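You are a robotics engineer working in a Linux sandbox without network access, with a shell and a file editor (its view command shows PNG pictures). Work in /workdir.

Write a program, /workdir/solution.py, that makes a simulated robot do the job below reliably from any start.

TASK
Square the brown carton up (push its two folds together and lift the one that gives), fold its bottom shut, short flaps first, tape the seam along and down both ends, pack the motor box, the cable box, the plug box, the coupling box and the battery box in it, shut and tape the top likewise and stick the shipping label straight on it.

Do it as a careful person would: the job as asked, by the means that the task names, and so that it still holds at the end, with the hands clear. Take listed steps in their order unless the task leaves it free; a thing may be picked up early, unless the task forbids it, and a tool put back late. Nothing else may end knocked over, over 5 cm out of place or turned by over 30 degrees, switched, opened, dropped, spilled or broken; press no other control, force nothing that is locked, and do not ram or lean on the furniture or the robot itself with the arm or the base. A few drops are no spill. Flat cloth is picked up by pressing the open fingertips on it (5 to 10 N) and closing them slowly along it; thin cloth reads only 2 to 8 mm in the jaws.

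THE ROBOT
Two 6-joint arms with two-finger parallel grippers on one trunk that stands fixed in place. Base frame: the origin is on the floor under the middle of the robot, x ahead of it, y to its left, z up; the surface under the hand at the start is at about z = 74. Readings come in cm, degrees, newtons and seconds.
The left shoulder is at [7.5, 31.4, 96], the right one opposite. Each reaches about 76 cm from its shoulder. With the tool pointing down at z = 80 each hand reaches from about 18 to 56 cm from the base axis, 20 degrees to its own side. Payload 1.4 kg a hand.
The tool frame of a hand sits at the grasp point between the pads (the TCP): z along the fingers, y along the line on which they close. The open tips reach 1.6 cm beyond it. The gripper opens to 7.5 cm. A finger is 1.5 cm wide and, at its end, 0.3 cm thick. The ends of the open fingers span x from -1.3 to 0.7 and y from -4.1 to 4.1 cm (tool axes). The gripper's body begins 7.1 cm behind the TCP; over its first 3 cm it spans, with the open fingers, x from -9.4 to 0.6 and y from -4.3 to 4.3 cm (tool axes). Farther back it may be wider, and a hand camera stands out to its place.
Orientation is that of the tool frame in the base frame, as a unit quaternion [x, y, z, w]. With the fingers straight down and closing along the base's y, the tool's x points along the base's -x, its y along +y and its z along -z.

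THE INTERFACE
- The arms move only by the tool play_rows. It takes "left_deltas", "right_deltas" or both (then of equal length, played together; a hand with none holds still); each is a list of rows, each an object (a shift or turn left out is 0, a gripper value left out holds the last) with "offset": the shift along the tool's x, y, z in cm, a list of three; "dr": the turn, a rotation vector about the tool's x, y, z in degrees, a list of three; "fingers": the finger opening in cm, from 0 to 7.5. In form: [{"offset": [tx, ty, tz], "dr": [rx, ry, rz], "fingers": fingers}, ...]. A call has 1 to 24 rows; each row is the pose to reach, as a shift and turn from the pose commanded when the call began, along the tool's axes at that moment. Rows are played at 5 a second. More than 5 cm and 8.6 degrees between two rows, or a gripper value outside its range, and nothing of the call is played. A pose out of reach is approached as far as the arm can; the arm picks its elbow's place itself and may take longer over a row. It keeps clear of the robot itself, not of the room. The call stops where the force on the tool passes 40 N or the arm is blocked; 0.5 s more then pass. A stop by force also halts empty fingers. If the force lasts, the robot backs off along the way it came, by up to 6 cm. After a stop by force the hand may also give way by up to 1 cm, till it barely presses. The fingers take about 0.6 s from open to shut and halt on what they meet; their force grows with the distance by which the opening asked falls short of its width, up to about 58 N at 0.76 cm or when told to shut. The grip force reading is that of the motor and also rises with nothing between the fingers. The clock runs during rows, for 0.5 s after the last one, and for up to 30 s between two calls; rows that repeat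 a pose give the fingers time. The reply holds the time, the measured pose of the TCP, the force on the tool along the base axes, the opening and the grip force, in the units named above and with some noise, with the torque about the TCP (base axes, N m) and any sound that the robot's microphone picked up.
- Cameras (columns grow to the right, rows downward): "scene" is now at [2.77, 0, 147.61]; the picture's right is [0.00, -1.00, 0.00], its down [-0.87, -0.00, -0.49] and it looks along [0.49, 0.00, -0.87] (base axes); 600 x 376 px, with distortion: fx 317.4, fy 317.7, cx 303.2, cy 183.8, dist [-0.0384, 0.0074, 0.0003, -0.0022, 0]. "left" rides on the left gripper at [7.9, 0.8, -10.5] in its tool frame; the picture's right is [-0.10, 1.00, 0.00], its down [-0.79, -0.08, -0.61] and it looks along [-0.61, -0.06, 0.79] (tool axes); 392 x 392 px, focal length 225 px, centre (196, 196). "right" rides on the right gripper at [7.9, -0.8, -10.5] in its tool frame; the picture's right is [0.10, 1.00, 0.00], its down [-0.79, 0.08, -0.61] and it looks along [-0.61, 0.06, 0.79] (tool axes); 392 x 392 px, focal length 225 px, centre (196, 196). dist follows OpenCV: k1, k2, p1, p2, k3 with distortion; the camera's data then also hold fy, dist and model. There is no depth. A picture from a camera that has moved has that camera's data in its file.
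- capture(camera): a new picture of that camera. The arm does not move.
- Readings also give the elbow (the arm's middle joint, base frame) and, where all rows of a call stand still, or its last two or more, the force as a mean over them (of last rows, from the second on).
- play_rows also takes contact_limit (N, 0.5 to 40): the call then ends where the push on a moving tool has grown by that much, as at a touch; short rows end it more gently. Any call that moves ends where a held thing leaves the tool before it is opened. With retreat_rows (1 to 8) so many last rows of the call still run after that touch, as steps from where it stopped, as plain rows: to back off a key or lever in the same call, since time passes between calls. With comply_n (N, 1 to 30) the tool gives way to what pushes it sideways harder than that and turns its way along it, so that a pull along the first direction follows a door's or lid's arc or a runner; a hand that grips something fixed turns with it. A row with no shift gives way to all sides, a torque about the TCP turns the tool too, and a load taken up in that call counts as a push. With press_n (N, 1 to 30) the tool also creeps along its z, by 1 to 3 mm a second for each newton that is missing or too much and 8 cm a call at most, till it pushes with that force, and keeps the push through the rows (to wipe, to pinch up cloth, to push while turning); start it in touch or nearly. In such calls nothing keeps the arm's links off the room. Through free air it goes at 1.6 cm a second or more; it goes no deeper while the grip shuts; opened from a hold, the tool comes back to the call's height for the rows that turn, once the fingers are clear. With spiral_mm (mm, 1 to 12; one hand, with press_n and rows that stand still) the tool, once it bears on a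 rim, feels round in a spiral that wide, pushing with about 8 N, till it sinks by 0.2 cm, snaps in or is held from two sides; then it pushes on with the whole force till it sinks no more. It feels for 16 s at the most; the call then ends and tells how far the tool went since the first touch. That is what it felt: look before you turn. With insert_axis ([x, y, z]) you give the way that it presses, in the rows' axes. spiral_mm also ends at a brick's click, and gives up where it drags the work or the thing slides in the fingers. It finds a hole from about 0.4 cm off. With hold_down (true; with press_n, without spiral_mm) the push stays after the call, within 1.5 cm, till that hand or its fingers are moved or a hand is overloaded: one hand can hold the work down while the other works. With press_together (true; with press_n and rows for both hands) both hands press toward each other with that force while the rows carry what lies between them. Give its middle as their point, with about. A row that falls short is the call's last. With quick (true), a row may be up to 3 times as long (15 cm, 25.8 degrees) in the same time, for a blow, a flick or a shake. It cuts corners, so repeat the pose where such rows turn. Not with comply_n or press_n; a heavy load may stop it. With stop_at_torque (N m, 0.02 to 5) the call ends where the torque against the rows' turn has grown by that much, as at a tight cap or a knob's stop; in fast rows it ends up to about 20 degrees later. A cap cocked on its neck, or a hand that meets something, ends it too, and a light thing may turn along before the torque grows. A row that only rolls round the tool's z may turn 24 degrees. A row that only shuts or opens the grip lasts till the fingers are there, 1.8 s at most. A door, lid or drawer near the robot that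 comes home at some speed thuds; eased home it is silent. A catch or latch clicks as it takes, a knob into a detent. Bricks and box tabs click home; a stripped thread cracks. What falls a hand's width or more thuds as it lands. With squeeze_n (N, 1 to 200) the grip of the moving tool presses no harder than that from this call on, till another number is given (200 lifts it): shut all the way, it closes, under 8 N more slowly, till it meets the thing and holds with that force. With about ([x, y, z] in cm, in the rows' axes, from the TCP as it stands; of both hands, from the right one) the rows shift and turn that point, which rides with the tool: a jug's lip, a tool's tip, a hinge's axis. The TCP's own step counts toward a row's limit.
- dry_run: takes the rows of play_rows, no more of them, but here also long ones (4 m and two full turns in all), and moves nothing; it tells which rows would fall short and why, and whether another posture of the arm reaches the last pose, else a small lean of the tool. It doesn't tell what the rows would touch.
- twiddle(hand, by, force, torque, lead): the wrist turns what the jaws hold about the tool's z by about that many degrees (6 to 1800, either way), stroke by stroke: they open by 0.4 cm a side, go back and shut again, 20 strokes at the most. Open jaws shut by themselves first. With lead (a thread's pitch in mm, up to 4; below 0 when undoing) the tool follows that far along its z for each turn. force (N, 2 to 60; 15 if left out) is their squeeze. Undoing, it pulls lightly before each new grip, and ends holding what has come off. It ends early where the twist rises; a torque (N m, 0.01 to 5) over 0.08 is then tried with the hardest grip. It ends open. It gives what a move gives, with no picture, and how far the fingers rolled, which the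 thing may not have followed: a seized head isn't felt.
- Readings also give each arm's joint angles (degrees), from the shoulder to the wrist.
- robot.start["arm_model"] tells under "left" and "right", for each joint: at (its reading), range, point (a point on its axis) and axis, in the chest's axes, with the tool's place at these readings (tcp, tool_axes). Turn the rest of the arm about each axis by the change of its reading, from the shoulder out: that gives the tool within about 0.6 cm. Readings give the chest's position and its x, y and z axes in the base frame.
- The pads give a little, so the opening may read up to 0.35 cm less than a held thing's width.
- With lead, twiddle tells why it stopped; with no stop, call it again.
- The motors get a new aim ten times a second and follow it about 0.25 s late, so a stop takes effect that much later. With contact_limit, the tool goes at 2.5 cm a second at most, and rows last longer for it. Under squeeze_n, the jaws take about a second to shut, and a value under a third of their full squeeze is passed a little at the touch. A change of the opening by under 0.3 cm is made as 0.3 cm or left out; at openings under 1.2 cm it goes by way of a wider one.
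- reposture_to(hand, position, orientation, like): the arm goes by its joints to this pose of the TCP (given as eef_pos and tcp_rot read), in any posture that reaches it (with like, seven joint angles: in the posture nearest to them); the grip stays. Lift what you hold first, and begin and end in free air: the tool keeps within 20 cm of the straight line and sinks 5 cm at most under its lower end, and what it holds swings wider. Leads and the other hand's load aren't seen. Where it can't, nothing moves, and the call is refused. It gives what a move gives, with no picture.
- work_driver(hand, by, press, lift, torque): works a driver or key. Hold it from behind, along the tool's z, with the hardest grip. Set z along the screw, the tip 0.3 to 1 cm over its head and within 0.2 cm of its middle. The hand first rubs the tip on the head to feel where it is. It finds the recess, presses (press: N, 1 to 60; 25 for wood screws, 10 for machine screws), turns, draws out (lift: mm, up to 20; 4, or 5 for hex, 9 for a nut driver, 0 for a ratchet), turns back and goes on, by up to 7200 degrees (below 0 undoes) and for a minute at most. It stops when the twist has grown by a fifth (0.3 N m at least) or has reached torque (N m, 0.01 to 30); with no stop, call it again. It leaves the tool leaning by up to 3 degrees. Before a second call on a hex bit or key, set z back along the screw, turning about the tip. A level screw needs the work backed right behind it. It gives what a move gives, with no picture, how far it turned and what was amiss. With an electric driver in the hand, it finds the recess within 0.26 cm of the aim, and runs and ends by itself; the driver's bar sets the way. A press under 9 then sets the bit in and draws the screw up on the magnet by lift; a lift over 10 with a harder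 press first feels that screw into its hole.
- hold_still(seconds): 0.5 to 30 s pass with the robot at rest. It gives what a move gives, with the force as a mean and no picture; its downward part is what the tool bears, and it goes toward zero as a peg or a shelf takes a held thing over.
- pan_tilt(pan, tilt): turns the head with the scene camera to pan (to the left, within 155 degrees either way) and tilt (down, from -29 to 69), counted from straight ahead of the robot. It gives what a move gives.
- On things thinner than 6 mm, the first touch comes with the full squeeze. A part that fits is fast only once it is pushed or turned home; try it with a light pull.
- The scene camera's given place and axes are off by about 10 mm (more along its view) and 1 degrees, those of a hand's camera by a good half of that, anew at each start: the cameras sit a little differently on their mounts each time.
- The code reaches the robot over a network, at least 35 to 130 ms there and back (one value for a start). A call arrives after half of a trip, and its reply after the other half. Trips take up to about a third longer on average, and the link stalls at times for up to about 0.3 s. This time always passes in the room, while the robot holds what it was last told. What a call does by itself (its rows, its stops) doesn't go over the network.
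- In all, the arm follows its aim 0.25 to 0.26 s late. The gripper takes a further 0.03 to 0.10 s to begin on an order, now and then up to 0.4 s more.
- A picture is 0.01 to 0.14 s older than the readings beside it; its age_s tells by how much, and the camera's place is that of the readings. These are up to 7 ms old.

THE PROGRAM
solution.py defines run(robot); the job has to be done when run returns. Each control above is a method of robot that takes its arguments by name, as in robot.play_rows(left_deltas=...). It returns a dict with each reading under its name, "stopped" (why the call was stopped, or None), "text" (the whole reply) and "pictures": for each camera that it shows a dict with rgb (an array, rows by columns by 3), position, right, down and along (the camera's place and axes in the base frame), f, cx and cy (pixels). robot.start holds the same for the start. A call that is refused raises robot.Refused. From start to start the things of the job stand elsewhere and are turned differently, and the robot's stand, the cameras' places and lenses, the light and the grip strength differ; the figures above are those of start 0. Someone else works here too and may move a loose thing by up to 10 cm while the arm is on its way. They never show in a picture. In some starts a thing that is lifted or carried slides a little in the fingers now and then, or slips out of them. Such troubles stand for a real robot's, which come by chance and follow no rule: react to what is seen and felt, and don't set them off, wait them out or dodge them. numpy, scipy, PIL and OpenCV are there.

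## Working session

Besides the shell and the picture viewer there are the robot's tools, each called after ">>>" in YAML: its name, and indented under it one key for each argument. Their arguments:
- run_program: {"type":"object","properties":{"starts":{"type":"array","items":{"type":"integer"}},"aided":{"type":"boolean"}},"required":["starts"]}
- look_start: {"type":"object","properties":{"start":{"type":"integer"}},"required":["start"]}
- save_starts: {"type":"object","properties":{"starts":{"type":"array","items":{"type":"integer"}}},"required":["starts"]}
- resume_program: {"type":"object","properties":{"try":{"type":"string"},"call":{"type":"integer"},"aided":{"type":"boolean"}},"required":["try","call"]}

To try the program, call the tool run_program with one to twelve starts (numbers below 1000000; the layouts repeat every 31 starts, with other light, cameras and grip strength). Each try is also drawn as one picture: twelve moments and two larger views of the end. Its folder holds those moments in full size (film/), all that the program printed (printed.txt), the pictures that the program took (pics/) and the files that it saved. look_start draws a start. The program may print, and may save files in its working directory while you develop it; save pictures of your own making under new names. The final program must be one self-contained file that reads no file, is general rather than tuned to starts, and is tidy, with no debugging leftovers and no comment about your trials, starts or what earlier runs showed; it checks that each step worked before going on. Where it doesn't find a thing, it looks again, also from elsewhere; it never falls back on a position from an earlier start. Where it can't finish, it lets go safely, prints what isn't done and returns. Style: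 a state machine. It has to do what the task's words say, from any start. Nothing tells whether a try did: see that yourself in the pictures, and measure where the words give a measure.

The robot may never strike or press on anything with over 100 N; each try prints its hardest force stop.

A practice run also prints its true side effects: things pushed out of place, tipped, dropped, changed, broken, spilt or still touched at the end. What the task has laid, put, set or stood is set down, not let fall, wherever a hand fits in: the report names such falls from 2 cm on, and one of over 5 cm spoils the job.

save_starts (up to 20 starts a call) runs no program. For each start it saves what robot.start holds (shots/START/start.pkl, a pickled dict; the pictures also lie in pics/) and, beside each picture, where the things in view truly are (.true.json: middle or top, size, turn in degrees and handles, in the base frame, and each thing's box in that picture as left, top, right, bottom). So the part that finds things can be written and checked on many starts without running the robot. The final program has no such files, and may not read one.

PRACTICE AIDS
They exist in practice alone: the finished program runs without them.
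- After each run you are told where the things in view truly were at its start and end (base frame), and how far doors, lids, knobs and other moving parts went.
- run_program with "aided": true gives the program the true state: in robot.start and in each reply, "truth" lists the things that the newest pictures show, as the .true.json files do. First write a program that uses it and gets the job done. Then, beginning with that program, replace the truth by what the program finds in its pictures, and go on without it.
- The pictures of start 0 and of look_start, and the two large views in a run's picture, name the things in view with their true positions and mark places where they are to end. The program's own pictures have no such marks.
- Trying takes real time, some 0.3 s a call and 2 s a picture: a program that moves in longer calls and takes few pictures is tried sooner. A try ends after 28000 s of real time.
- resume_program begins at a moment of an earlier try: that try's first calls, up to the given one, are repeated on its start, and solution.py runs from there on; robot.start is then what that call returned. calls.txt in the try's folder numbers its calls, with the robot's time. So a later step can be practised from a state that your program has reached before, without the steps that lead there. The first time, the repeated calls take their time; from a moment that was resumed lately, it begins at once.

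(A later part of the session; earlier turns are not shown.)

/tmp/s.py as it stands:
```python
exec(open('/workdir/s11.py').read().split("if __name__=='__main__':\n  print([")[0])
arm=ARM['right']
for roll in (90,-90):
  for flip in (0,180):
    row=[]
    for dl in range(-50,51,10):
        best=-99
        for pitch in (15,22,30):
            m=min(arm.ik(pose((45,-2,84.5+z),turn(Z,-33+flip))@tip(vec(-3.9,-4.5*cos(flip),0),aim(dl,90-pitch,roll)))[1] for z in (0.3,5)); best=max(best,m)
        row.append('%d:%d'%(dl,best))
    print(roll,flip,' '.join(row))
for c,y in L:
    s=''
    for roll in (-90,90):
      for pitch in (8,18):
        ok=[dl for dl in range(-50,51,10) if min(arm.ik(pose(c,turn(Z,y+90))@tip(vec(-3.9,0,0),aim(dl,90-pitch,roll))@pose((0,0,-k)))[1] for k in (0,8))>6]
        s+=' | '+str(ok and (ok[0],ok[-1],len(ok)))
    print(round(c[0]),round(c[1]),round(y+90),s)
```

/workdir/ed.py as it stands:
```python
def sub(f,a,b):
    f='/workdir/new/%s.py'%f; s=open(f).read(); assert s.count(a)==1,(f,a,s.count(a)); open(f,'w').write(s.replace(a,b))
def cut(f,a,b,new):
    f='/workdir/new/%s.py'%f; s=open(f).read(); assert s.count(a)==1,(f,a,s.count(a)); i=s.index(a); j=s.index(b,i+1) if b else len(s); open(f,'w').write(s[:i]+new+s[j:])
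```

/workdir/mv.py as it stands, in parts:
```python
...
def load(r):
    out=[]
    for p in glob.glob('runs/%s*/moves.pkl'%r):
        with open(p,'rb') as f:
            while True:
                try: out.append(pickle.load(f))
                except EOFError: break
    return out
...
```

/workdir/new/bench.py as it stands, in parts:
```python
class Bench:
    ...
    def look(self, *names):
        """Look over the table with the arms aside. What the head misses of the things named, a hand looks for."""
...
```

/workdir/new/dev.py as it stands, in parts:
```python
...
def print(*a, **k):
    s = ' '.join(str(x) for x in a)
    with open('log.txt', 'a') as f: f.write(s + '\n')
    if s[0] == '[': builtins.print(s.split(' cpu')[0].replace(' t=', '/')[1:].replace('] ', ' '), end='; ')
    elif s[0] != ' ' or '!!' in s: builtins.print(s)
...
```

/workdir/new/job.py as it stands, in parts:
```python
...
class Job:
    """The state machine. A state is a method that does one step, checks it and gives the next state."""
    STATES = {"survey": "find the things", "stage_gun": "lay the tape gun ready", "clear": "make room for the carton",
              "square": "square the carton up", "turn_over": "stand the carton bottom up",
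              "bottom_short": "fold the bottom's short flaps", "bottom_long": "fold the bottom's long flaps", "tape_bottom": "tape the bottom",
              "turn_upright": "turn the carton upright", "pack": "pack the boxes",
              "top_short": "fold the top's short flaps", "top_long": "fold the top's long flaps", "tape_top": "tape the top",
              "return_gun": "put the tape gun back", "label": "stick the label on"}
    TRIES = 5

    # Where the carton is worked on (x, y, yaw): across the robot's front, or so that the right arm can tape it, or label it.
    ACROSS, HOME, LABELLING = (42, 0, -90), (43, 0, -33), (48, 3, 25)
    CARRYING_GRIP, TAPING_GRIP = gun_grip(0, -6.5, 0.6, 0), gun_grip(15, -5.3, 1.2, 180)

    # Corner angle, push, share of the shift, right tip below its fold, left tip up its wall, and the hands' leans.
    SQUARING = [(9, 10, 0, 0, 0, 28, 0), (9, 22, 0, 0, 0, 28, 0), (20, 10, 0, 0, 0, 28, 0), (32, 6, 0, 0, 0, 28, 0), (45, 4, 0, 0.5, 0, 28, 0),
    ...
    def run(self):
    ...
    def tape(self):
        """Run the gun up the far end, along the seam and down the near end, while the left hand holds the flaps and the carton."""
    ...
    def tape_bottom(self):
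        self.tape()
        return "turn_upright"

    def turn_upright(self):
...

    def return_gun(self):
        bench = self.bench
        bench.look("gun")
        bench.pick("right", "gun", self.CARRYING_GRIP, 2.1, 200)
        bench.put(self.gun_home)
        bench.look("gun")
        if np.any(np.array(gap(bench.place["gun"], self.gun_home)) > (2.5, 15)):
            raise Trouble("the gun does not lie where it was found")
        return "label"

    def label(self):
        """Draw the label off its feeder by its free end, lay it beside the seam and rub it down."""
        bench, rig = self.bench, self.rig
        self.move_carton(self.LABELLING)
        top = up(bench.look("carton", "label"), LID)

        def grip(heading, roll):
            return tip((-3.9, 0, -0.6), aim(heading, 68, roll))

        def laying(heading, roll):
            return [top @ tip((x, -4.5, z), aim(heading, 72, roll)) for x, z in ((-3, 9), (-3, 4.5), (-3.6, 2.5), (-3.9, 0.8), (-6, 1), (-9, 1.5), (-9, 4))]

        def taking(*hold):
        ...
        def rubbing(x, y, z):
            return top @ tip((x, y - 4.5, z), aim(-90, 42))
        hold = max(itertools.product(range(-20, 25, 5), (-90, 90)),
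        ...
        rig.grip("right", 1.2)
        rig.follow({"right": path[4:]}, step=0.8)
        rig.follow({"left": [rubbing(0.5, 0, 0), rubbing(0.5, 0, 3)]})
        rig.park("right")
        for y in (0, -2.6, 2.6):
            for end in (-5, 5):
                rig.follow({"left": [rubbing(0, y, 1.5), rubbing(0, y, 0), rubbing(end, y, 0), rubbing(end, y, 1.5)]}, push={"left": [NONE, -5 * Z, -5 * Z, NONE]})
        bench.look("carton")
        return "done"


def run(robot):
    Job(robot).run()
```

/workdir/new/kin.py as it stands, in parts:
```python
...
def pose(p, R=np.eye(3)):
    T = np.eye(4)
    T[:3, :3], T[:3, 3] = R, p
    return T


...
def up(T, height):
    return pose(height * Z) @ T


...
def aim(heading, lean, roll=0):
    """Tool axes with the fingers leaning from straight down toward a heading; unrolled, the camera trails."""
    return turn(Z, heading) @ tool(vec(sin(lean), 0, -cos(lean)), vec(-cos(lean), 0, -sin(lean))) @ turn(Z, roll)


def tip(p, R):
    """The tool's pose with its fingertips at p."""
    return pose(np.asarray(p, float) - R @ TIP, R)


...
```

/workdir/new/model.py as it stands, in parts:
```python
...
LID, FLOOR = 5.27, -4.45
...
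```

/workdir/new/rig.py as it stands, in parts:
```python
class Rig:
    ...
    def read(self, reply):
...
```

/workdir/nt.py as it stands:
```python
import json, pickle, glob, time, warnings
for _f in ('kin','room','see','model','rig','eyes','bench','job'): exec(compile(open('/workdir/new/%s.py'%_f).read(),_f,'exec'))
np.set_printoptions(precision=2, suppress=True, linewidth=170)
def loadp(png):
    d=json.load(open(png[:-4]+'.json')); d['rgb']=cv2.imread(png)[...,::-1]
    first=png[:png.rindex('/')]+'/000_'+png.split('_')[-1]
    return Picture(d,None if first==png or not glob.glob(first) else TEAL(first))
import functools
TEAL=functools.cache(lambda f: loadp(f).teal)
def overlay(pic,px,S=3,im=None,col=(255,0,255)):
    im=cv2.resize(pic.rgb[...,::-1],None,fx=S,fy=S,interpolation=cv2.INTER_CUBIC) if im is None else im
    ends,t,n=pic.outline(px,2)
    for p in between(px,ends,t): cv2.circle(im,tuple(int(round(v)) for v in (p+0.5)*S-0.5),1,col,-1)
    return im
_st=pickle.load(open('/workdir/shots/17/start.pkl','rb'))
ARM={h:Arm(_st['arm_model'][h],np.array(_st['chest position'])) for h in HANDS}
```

View /workdir/view/a.png

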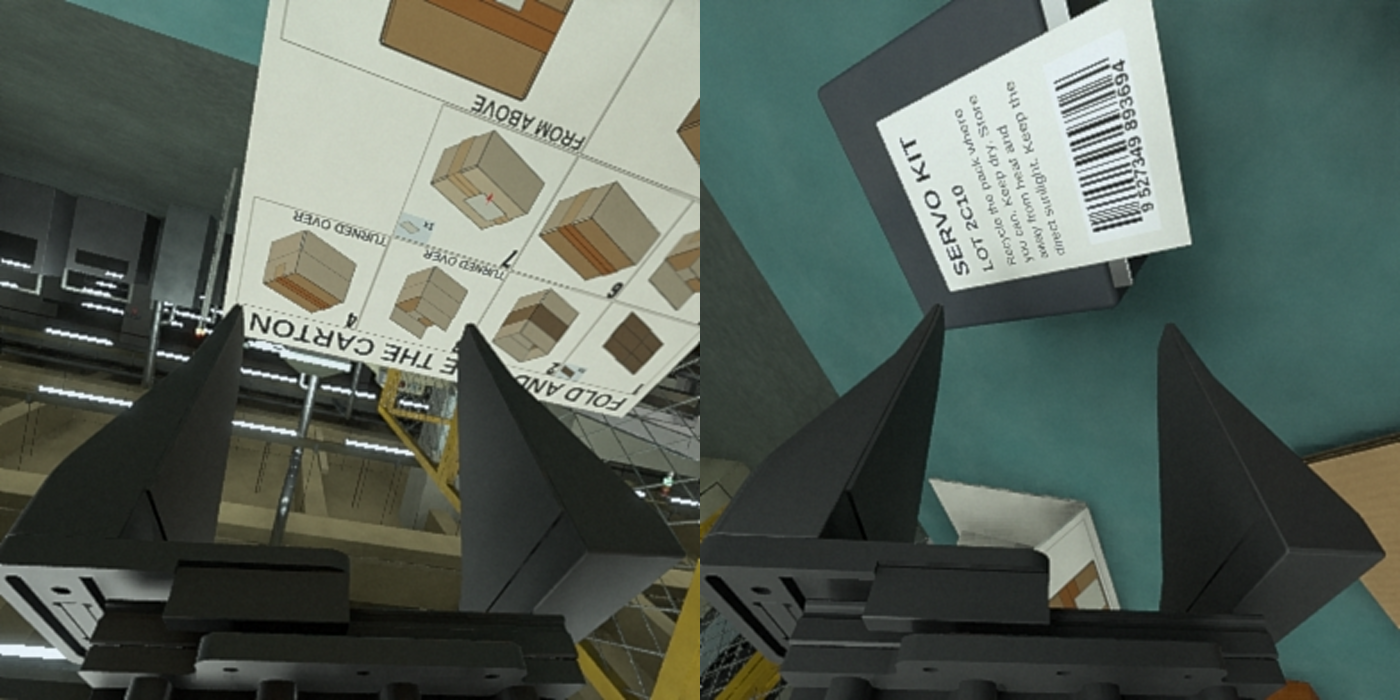

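```bash
cd /workdir; cat > /tmp/e.py <<'EOF'
from ed import *
sub('job', '''"return_gun": "put the tape gun back", "label": "stick the label on"}''', '''"label": "stick the label on", "return_gun": "put the tape gun back"}''')
sub('job', '''        self.tape()
        return "return_gun"
''', '''        self.tape()
        return "label"
''')
s=open('/workdir/new/job.py').read()
i=s.index('    def return_gun'); j=s.index('    def label(self)'); k=s.index('\n\ndef run(robot)')
rg=s[i:j].replace('return "label"','return "done"').rstrip()+'\n'
s=s[:i]+s[j:k]+'\n'+rg+s[k:]
open('/workdir/new/job.py','w').write(s)
sub('job', 'top = up(bench.look("carton", "label"), LID)', 'top = bench.look("carton", "label") @ pose((0, -3.7, LID))')
sub('job', "tip((x, -4.5, z), aim(heading, 72, roll))", "tip((x, 0, z), aim(heading, 72, roll))")
sub('job', "tip((x, y - 4.5, z), aim(-90, 42))", "tip((x, y, z), aim(-90, 42))")
EOF
python3 /tmp/e.py; cat dry.py; python3 - <<'EOF'
import pickle,numpy as np
L=pickle.load(open('/workdir/layouts.pkl','rb'))
print(type(L), list(L)[:3] if isinstance(L,dict) else L[0])
EOF
```

```text
"""kinematic dry run of the whole job on known layouts: python3 dry.py [layouts]"""
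from nt import *
import sys
LAY=pickle.load(open('layouts.pkl','rb'))
class Robot:
    class Refused(Exception): pass
    def __init__(s,n): s.start=pickle.load(open(f'shots/{n}/start.pkl','rb')); s.t=0
LOG={}
def play(g,commands,fingers=None,**o):
    n=len(next(iter(commands.values()))); g.robot.t+=0.2*n+0.7*math.ceil(n/24)
    for h in commands:
        g.sent[h]=commands[h][-1]; g.angles[h]=g.goal[h]; g.now[h]=g.arm[h].fk(g.goal[h])
        if fingers and h in fingers: g.opening[h]=fingers[h] if fingers[h] or 'squeeze_n' not in o else g.width
    g.heard.append('rip'); g.motors=dict(g.sent)
_run=Rig.run
Rig.lag=lambda g,h: NONE
def run_(g,angles,*a,**k):
    for h,Q in angles.items():
        m=min(g.arm[h].ik(g.arm[h].fk(q))[1] for q in Q); LOG['m']=min(LOG.get('m',99),m)
        d=g.gauge(h,0,('carton','table','label')+tuple(BOXES)+('gun',))(np.array(Q)).min(); LOG['c']=min(LOG.get('c',99),d)
    QL,QR=(np.array(angles[h]) if h in angles else g.goal[h][None] for h in HANDS); LOG['a']=min(LOG.get('a',99),g.apart(QL,QR,0).min())
    return _run(g,angles,*a,**k)
Rig.run=run_; Rig.play=play; Rig.wait=lambda g,s: setattr(g.robot,'t',g.robot.t+s)
_park=Rig.park
def park(g,*h): g.unsure=set(); _park(g,*h)
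Rig.park=park
_pick=Bench.pick
def pick(b,hand,name,grip,width,*a): b.rig.width=width or 0.0; LOG['x']=LOG.get('x','')+name[:3]+' '; _pick(b,hand,name,grip,width,*a); b.rig.width=0.3
Bench.pick=pick
_di=Job.draw_in
def di(j,name):
    r=_di(j,name); LOG['x']=LOG.get('x','')+('hook-%s '%name[:3] if r else ''); return r
Job.draw_in=di
Eyes.capture=lambda e,n: None; Eyes.held=lambda e,h,n,g: g
Eyes.carton=lambda e,pic,shape,guess,*a: guess
exec(__import__('textwrap').dedent(open('new/job.py').read().split('    def tape(self):')[1].split('    def tape_bottom')[0].join(('    def tape(self):',''))).replace('< 0.6 for','< 0.9 for')); Job.tape=tape
def main(n):
    L=LAY[n]; Eyes.calibrate=lambda e: vec(*L['carton'],2)
    def sur(e,pic):
        e.table=np.float32([(min(20,L['carton'][0]-12),-60),(99,-60),(99,58),(min(20,L['carton'][0]-12),58)]).reshape(-1,1,2); return [block(pose((max(v[0] for k,v in L.items() if 'box' in k)+21,10,89)),(24,45,30))]
    Eyes.surroundings=sur
    def thing(e,pic,name,near=None,taken=()):
        if near is not None: return near
        if name=='gun': return flat(*L.get('red tape gun',(L['carton'][0],L['carton'][1]-42,10)),GUN_HEIGHT)
        if name=='label': x,y,a=L.get('shipping label',(70,-35,-90)); return flat(x,y,a+90,LABEL_HEIGHT)
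        x,y,a=L[name+' box']; s=e.size[name]; return box_pose((x,y,a+90*(s[0]<s[1])),s)
    Eyes.thing=thing
    r=Robot(n); j=Job(r); j.rig.width=0.3; out=''; t0=time.time(); seq=[]
    while j.state!='done':
        st=j.state
        if not seq or seq[-1][0]!=st: LOG.clear(); seq.append([st,None])
        try: j.state=getattr(j,st)()
        except Trouble as e: out+=' FAIL %s: %s'%(st,e); seq[-1][1]=dict(LOG); break
        seq[-1][1]=dict(LOG)
        if j.failures[st]>=5: out+=' LOOP '+st; break
    bad=' '.join('%s(m%.0f c%.1f a%.1f)'%(s,l.get('m',99),l.get('c',99),l.get('a',99)) for s,l in seq if l.get('m',99)<3 or l.get('c',99)<-3 or l.get('a',99)<0 or '-v' in sys.argv)
    print(n,'%.0fs cpu %.0f'%(r.t,time.time()-t0),bad,'|',' / '.join(l.get('x','') for s,l in seq if s in('clear','pack')),out,flush=True)
if __name__=='__main__':
    for n in [int(a) for a in sys.argv[1:] if a[0]!='-'] or range(20): main(n)
<class 'dict'> [0, 1, 2]
```

```bash
cd /workdir && ls && wc -l new/*.py && cat build.sh
```

```text
__pycache__
an1.py
build.sh
calibdata.pkl
dry.py
ed.py
exp
lastpics.py
layouts.pkl
layouts.py
lg.sh
mk.sh
mock.py
montage.py
mv.py
mv2.py
new
nt.py
pics
plot.py
runs
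s10.py
s11.py
s12.py
s13.py
s14.py
s15.py
s16.py
s17.py
s18.py
s19.py
s2.py
s20.py
s21.py
s22.py
s23.py
s24.py
s25.py
s26.py
s27.py
s28.py
s29.py
s3.py
s30.py
s31.py
s32.py
s33.py
s34.py
s35.py
s36.py
s37.py
s38.py
s4.py
s5.py
s6.py
s7.py
s8.py
s9.py
search1.py
shots
sight.py
solution.py
src
start0
tools.py
view
  146 new/bench.py
  129 new/dev.py
  195 new/eyes.py
  600 new/job.py
  199 new/kin.py
   79 new/model.py
  247 new/rig.py
  116 new/room.py
  177 new/see.py
 1888 total
#!/bin/bash
# ./build.sh [dev [STOP_STATE [MAXFAIL [extra.py]]]]
cd /workdir; cat new/{kin,room,see,model,rig,eyes,bench,job}.py > solution.py
if [ "$1" = dev ]; then echo "STOP = '$2'; MAXFAIL = ${3:-2}" >> solution.py; cat new/dev.py $4 >> solution.py; fi
python3 -m py_compile solution.py && wc -l solution.py
```

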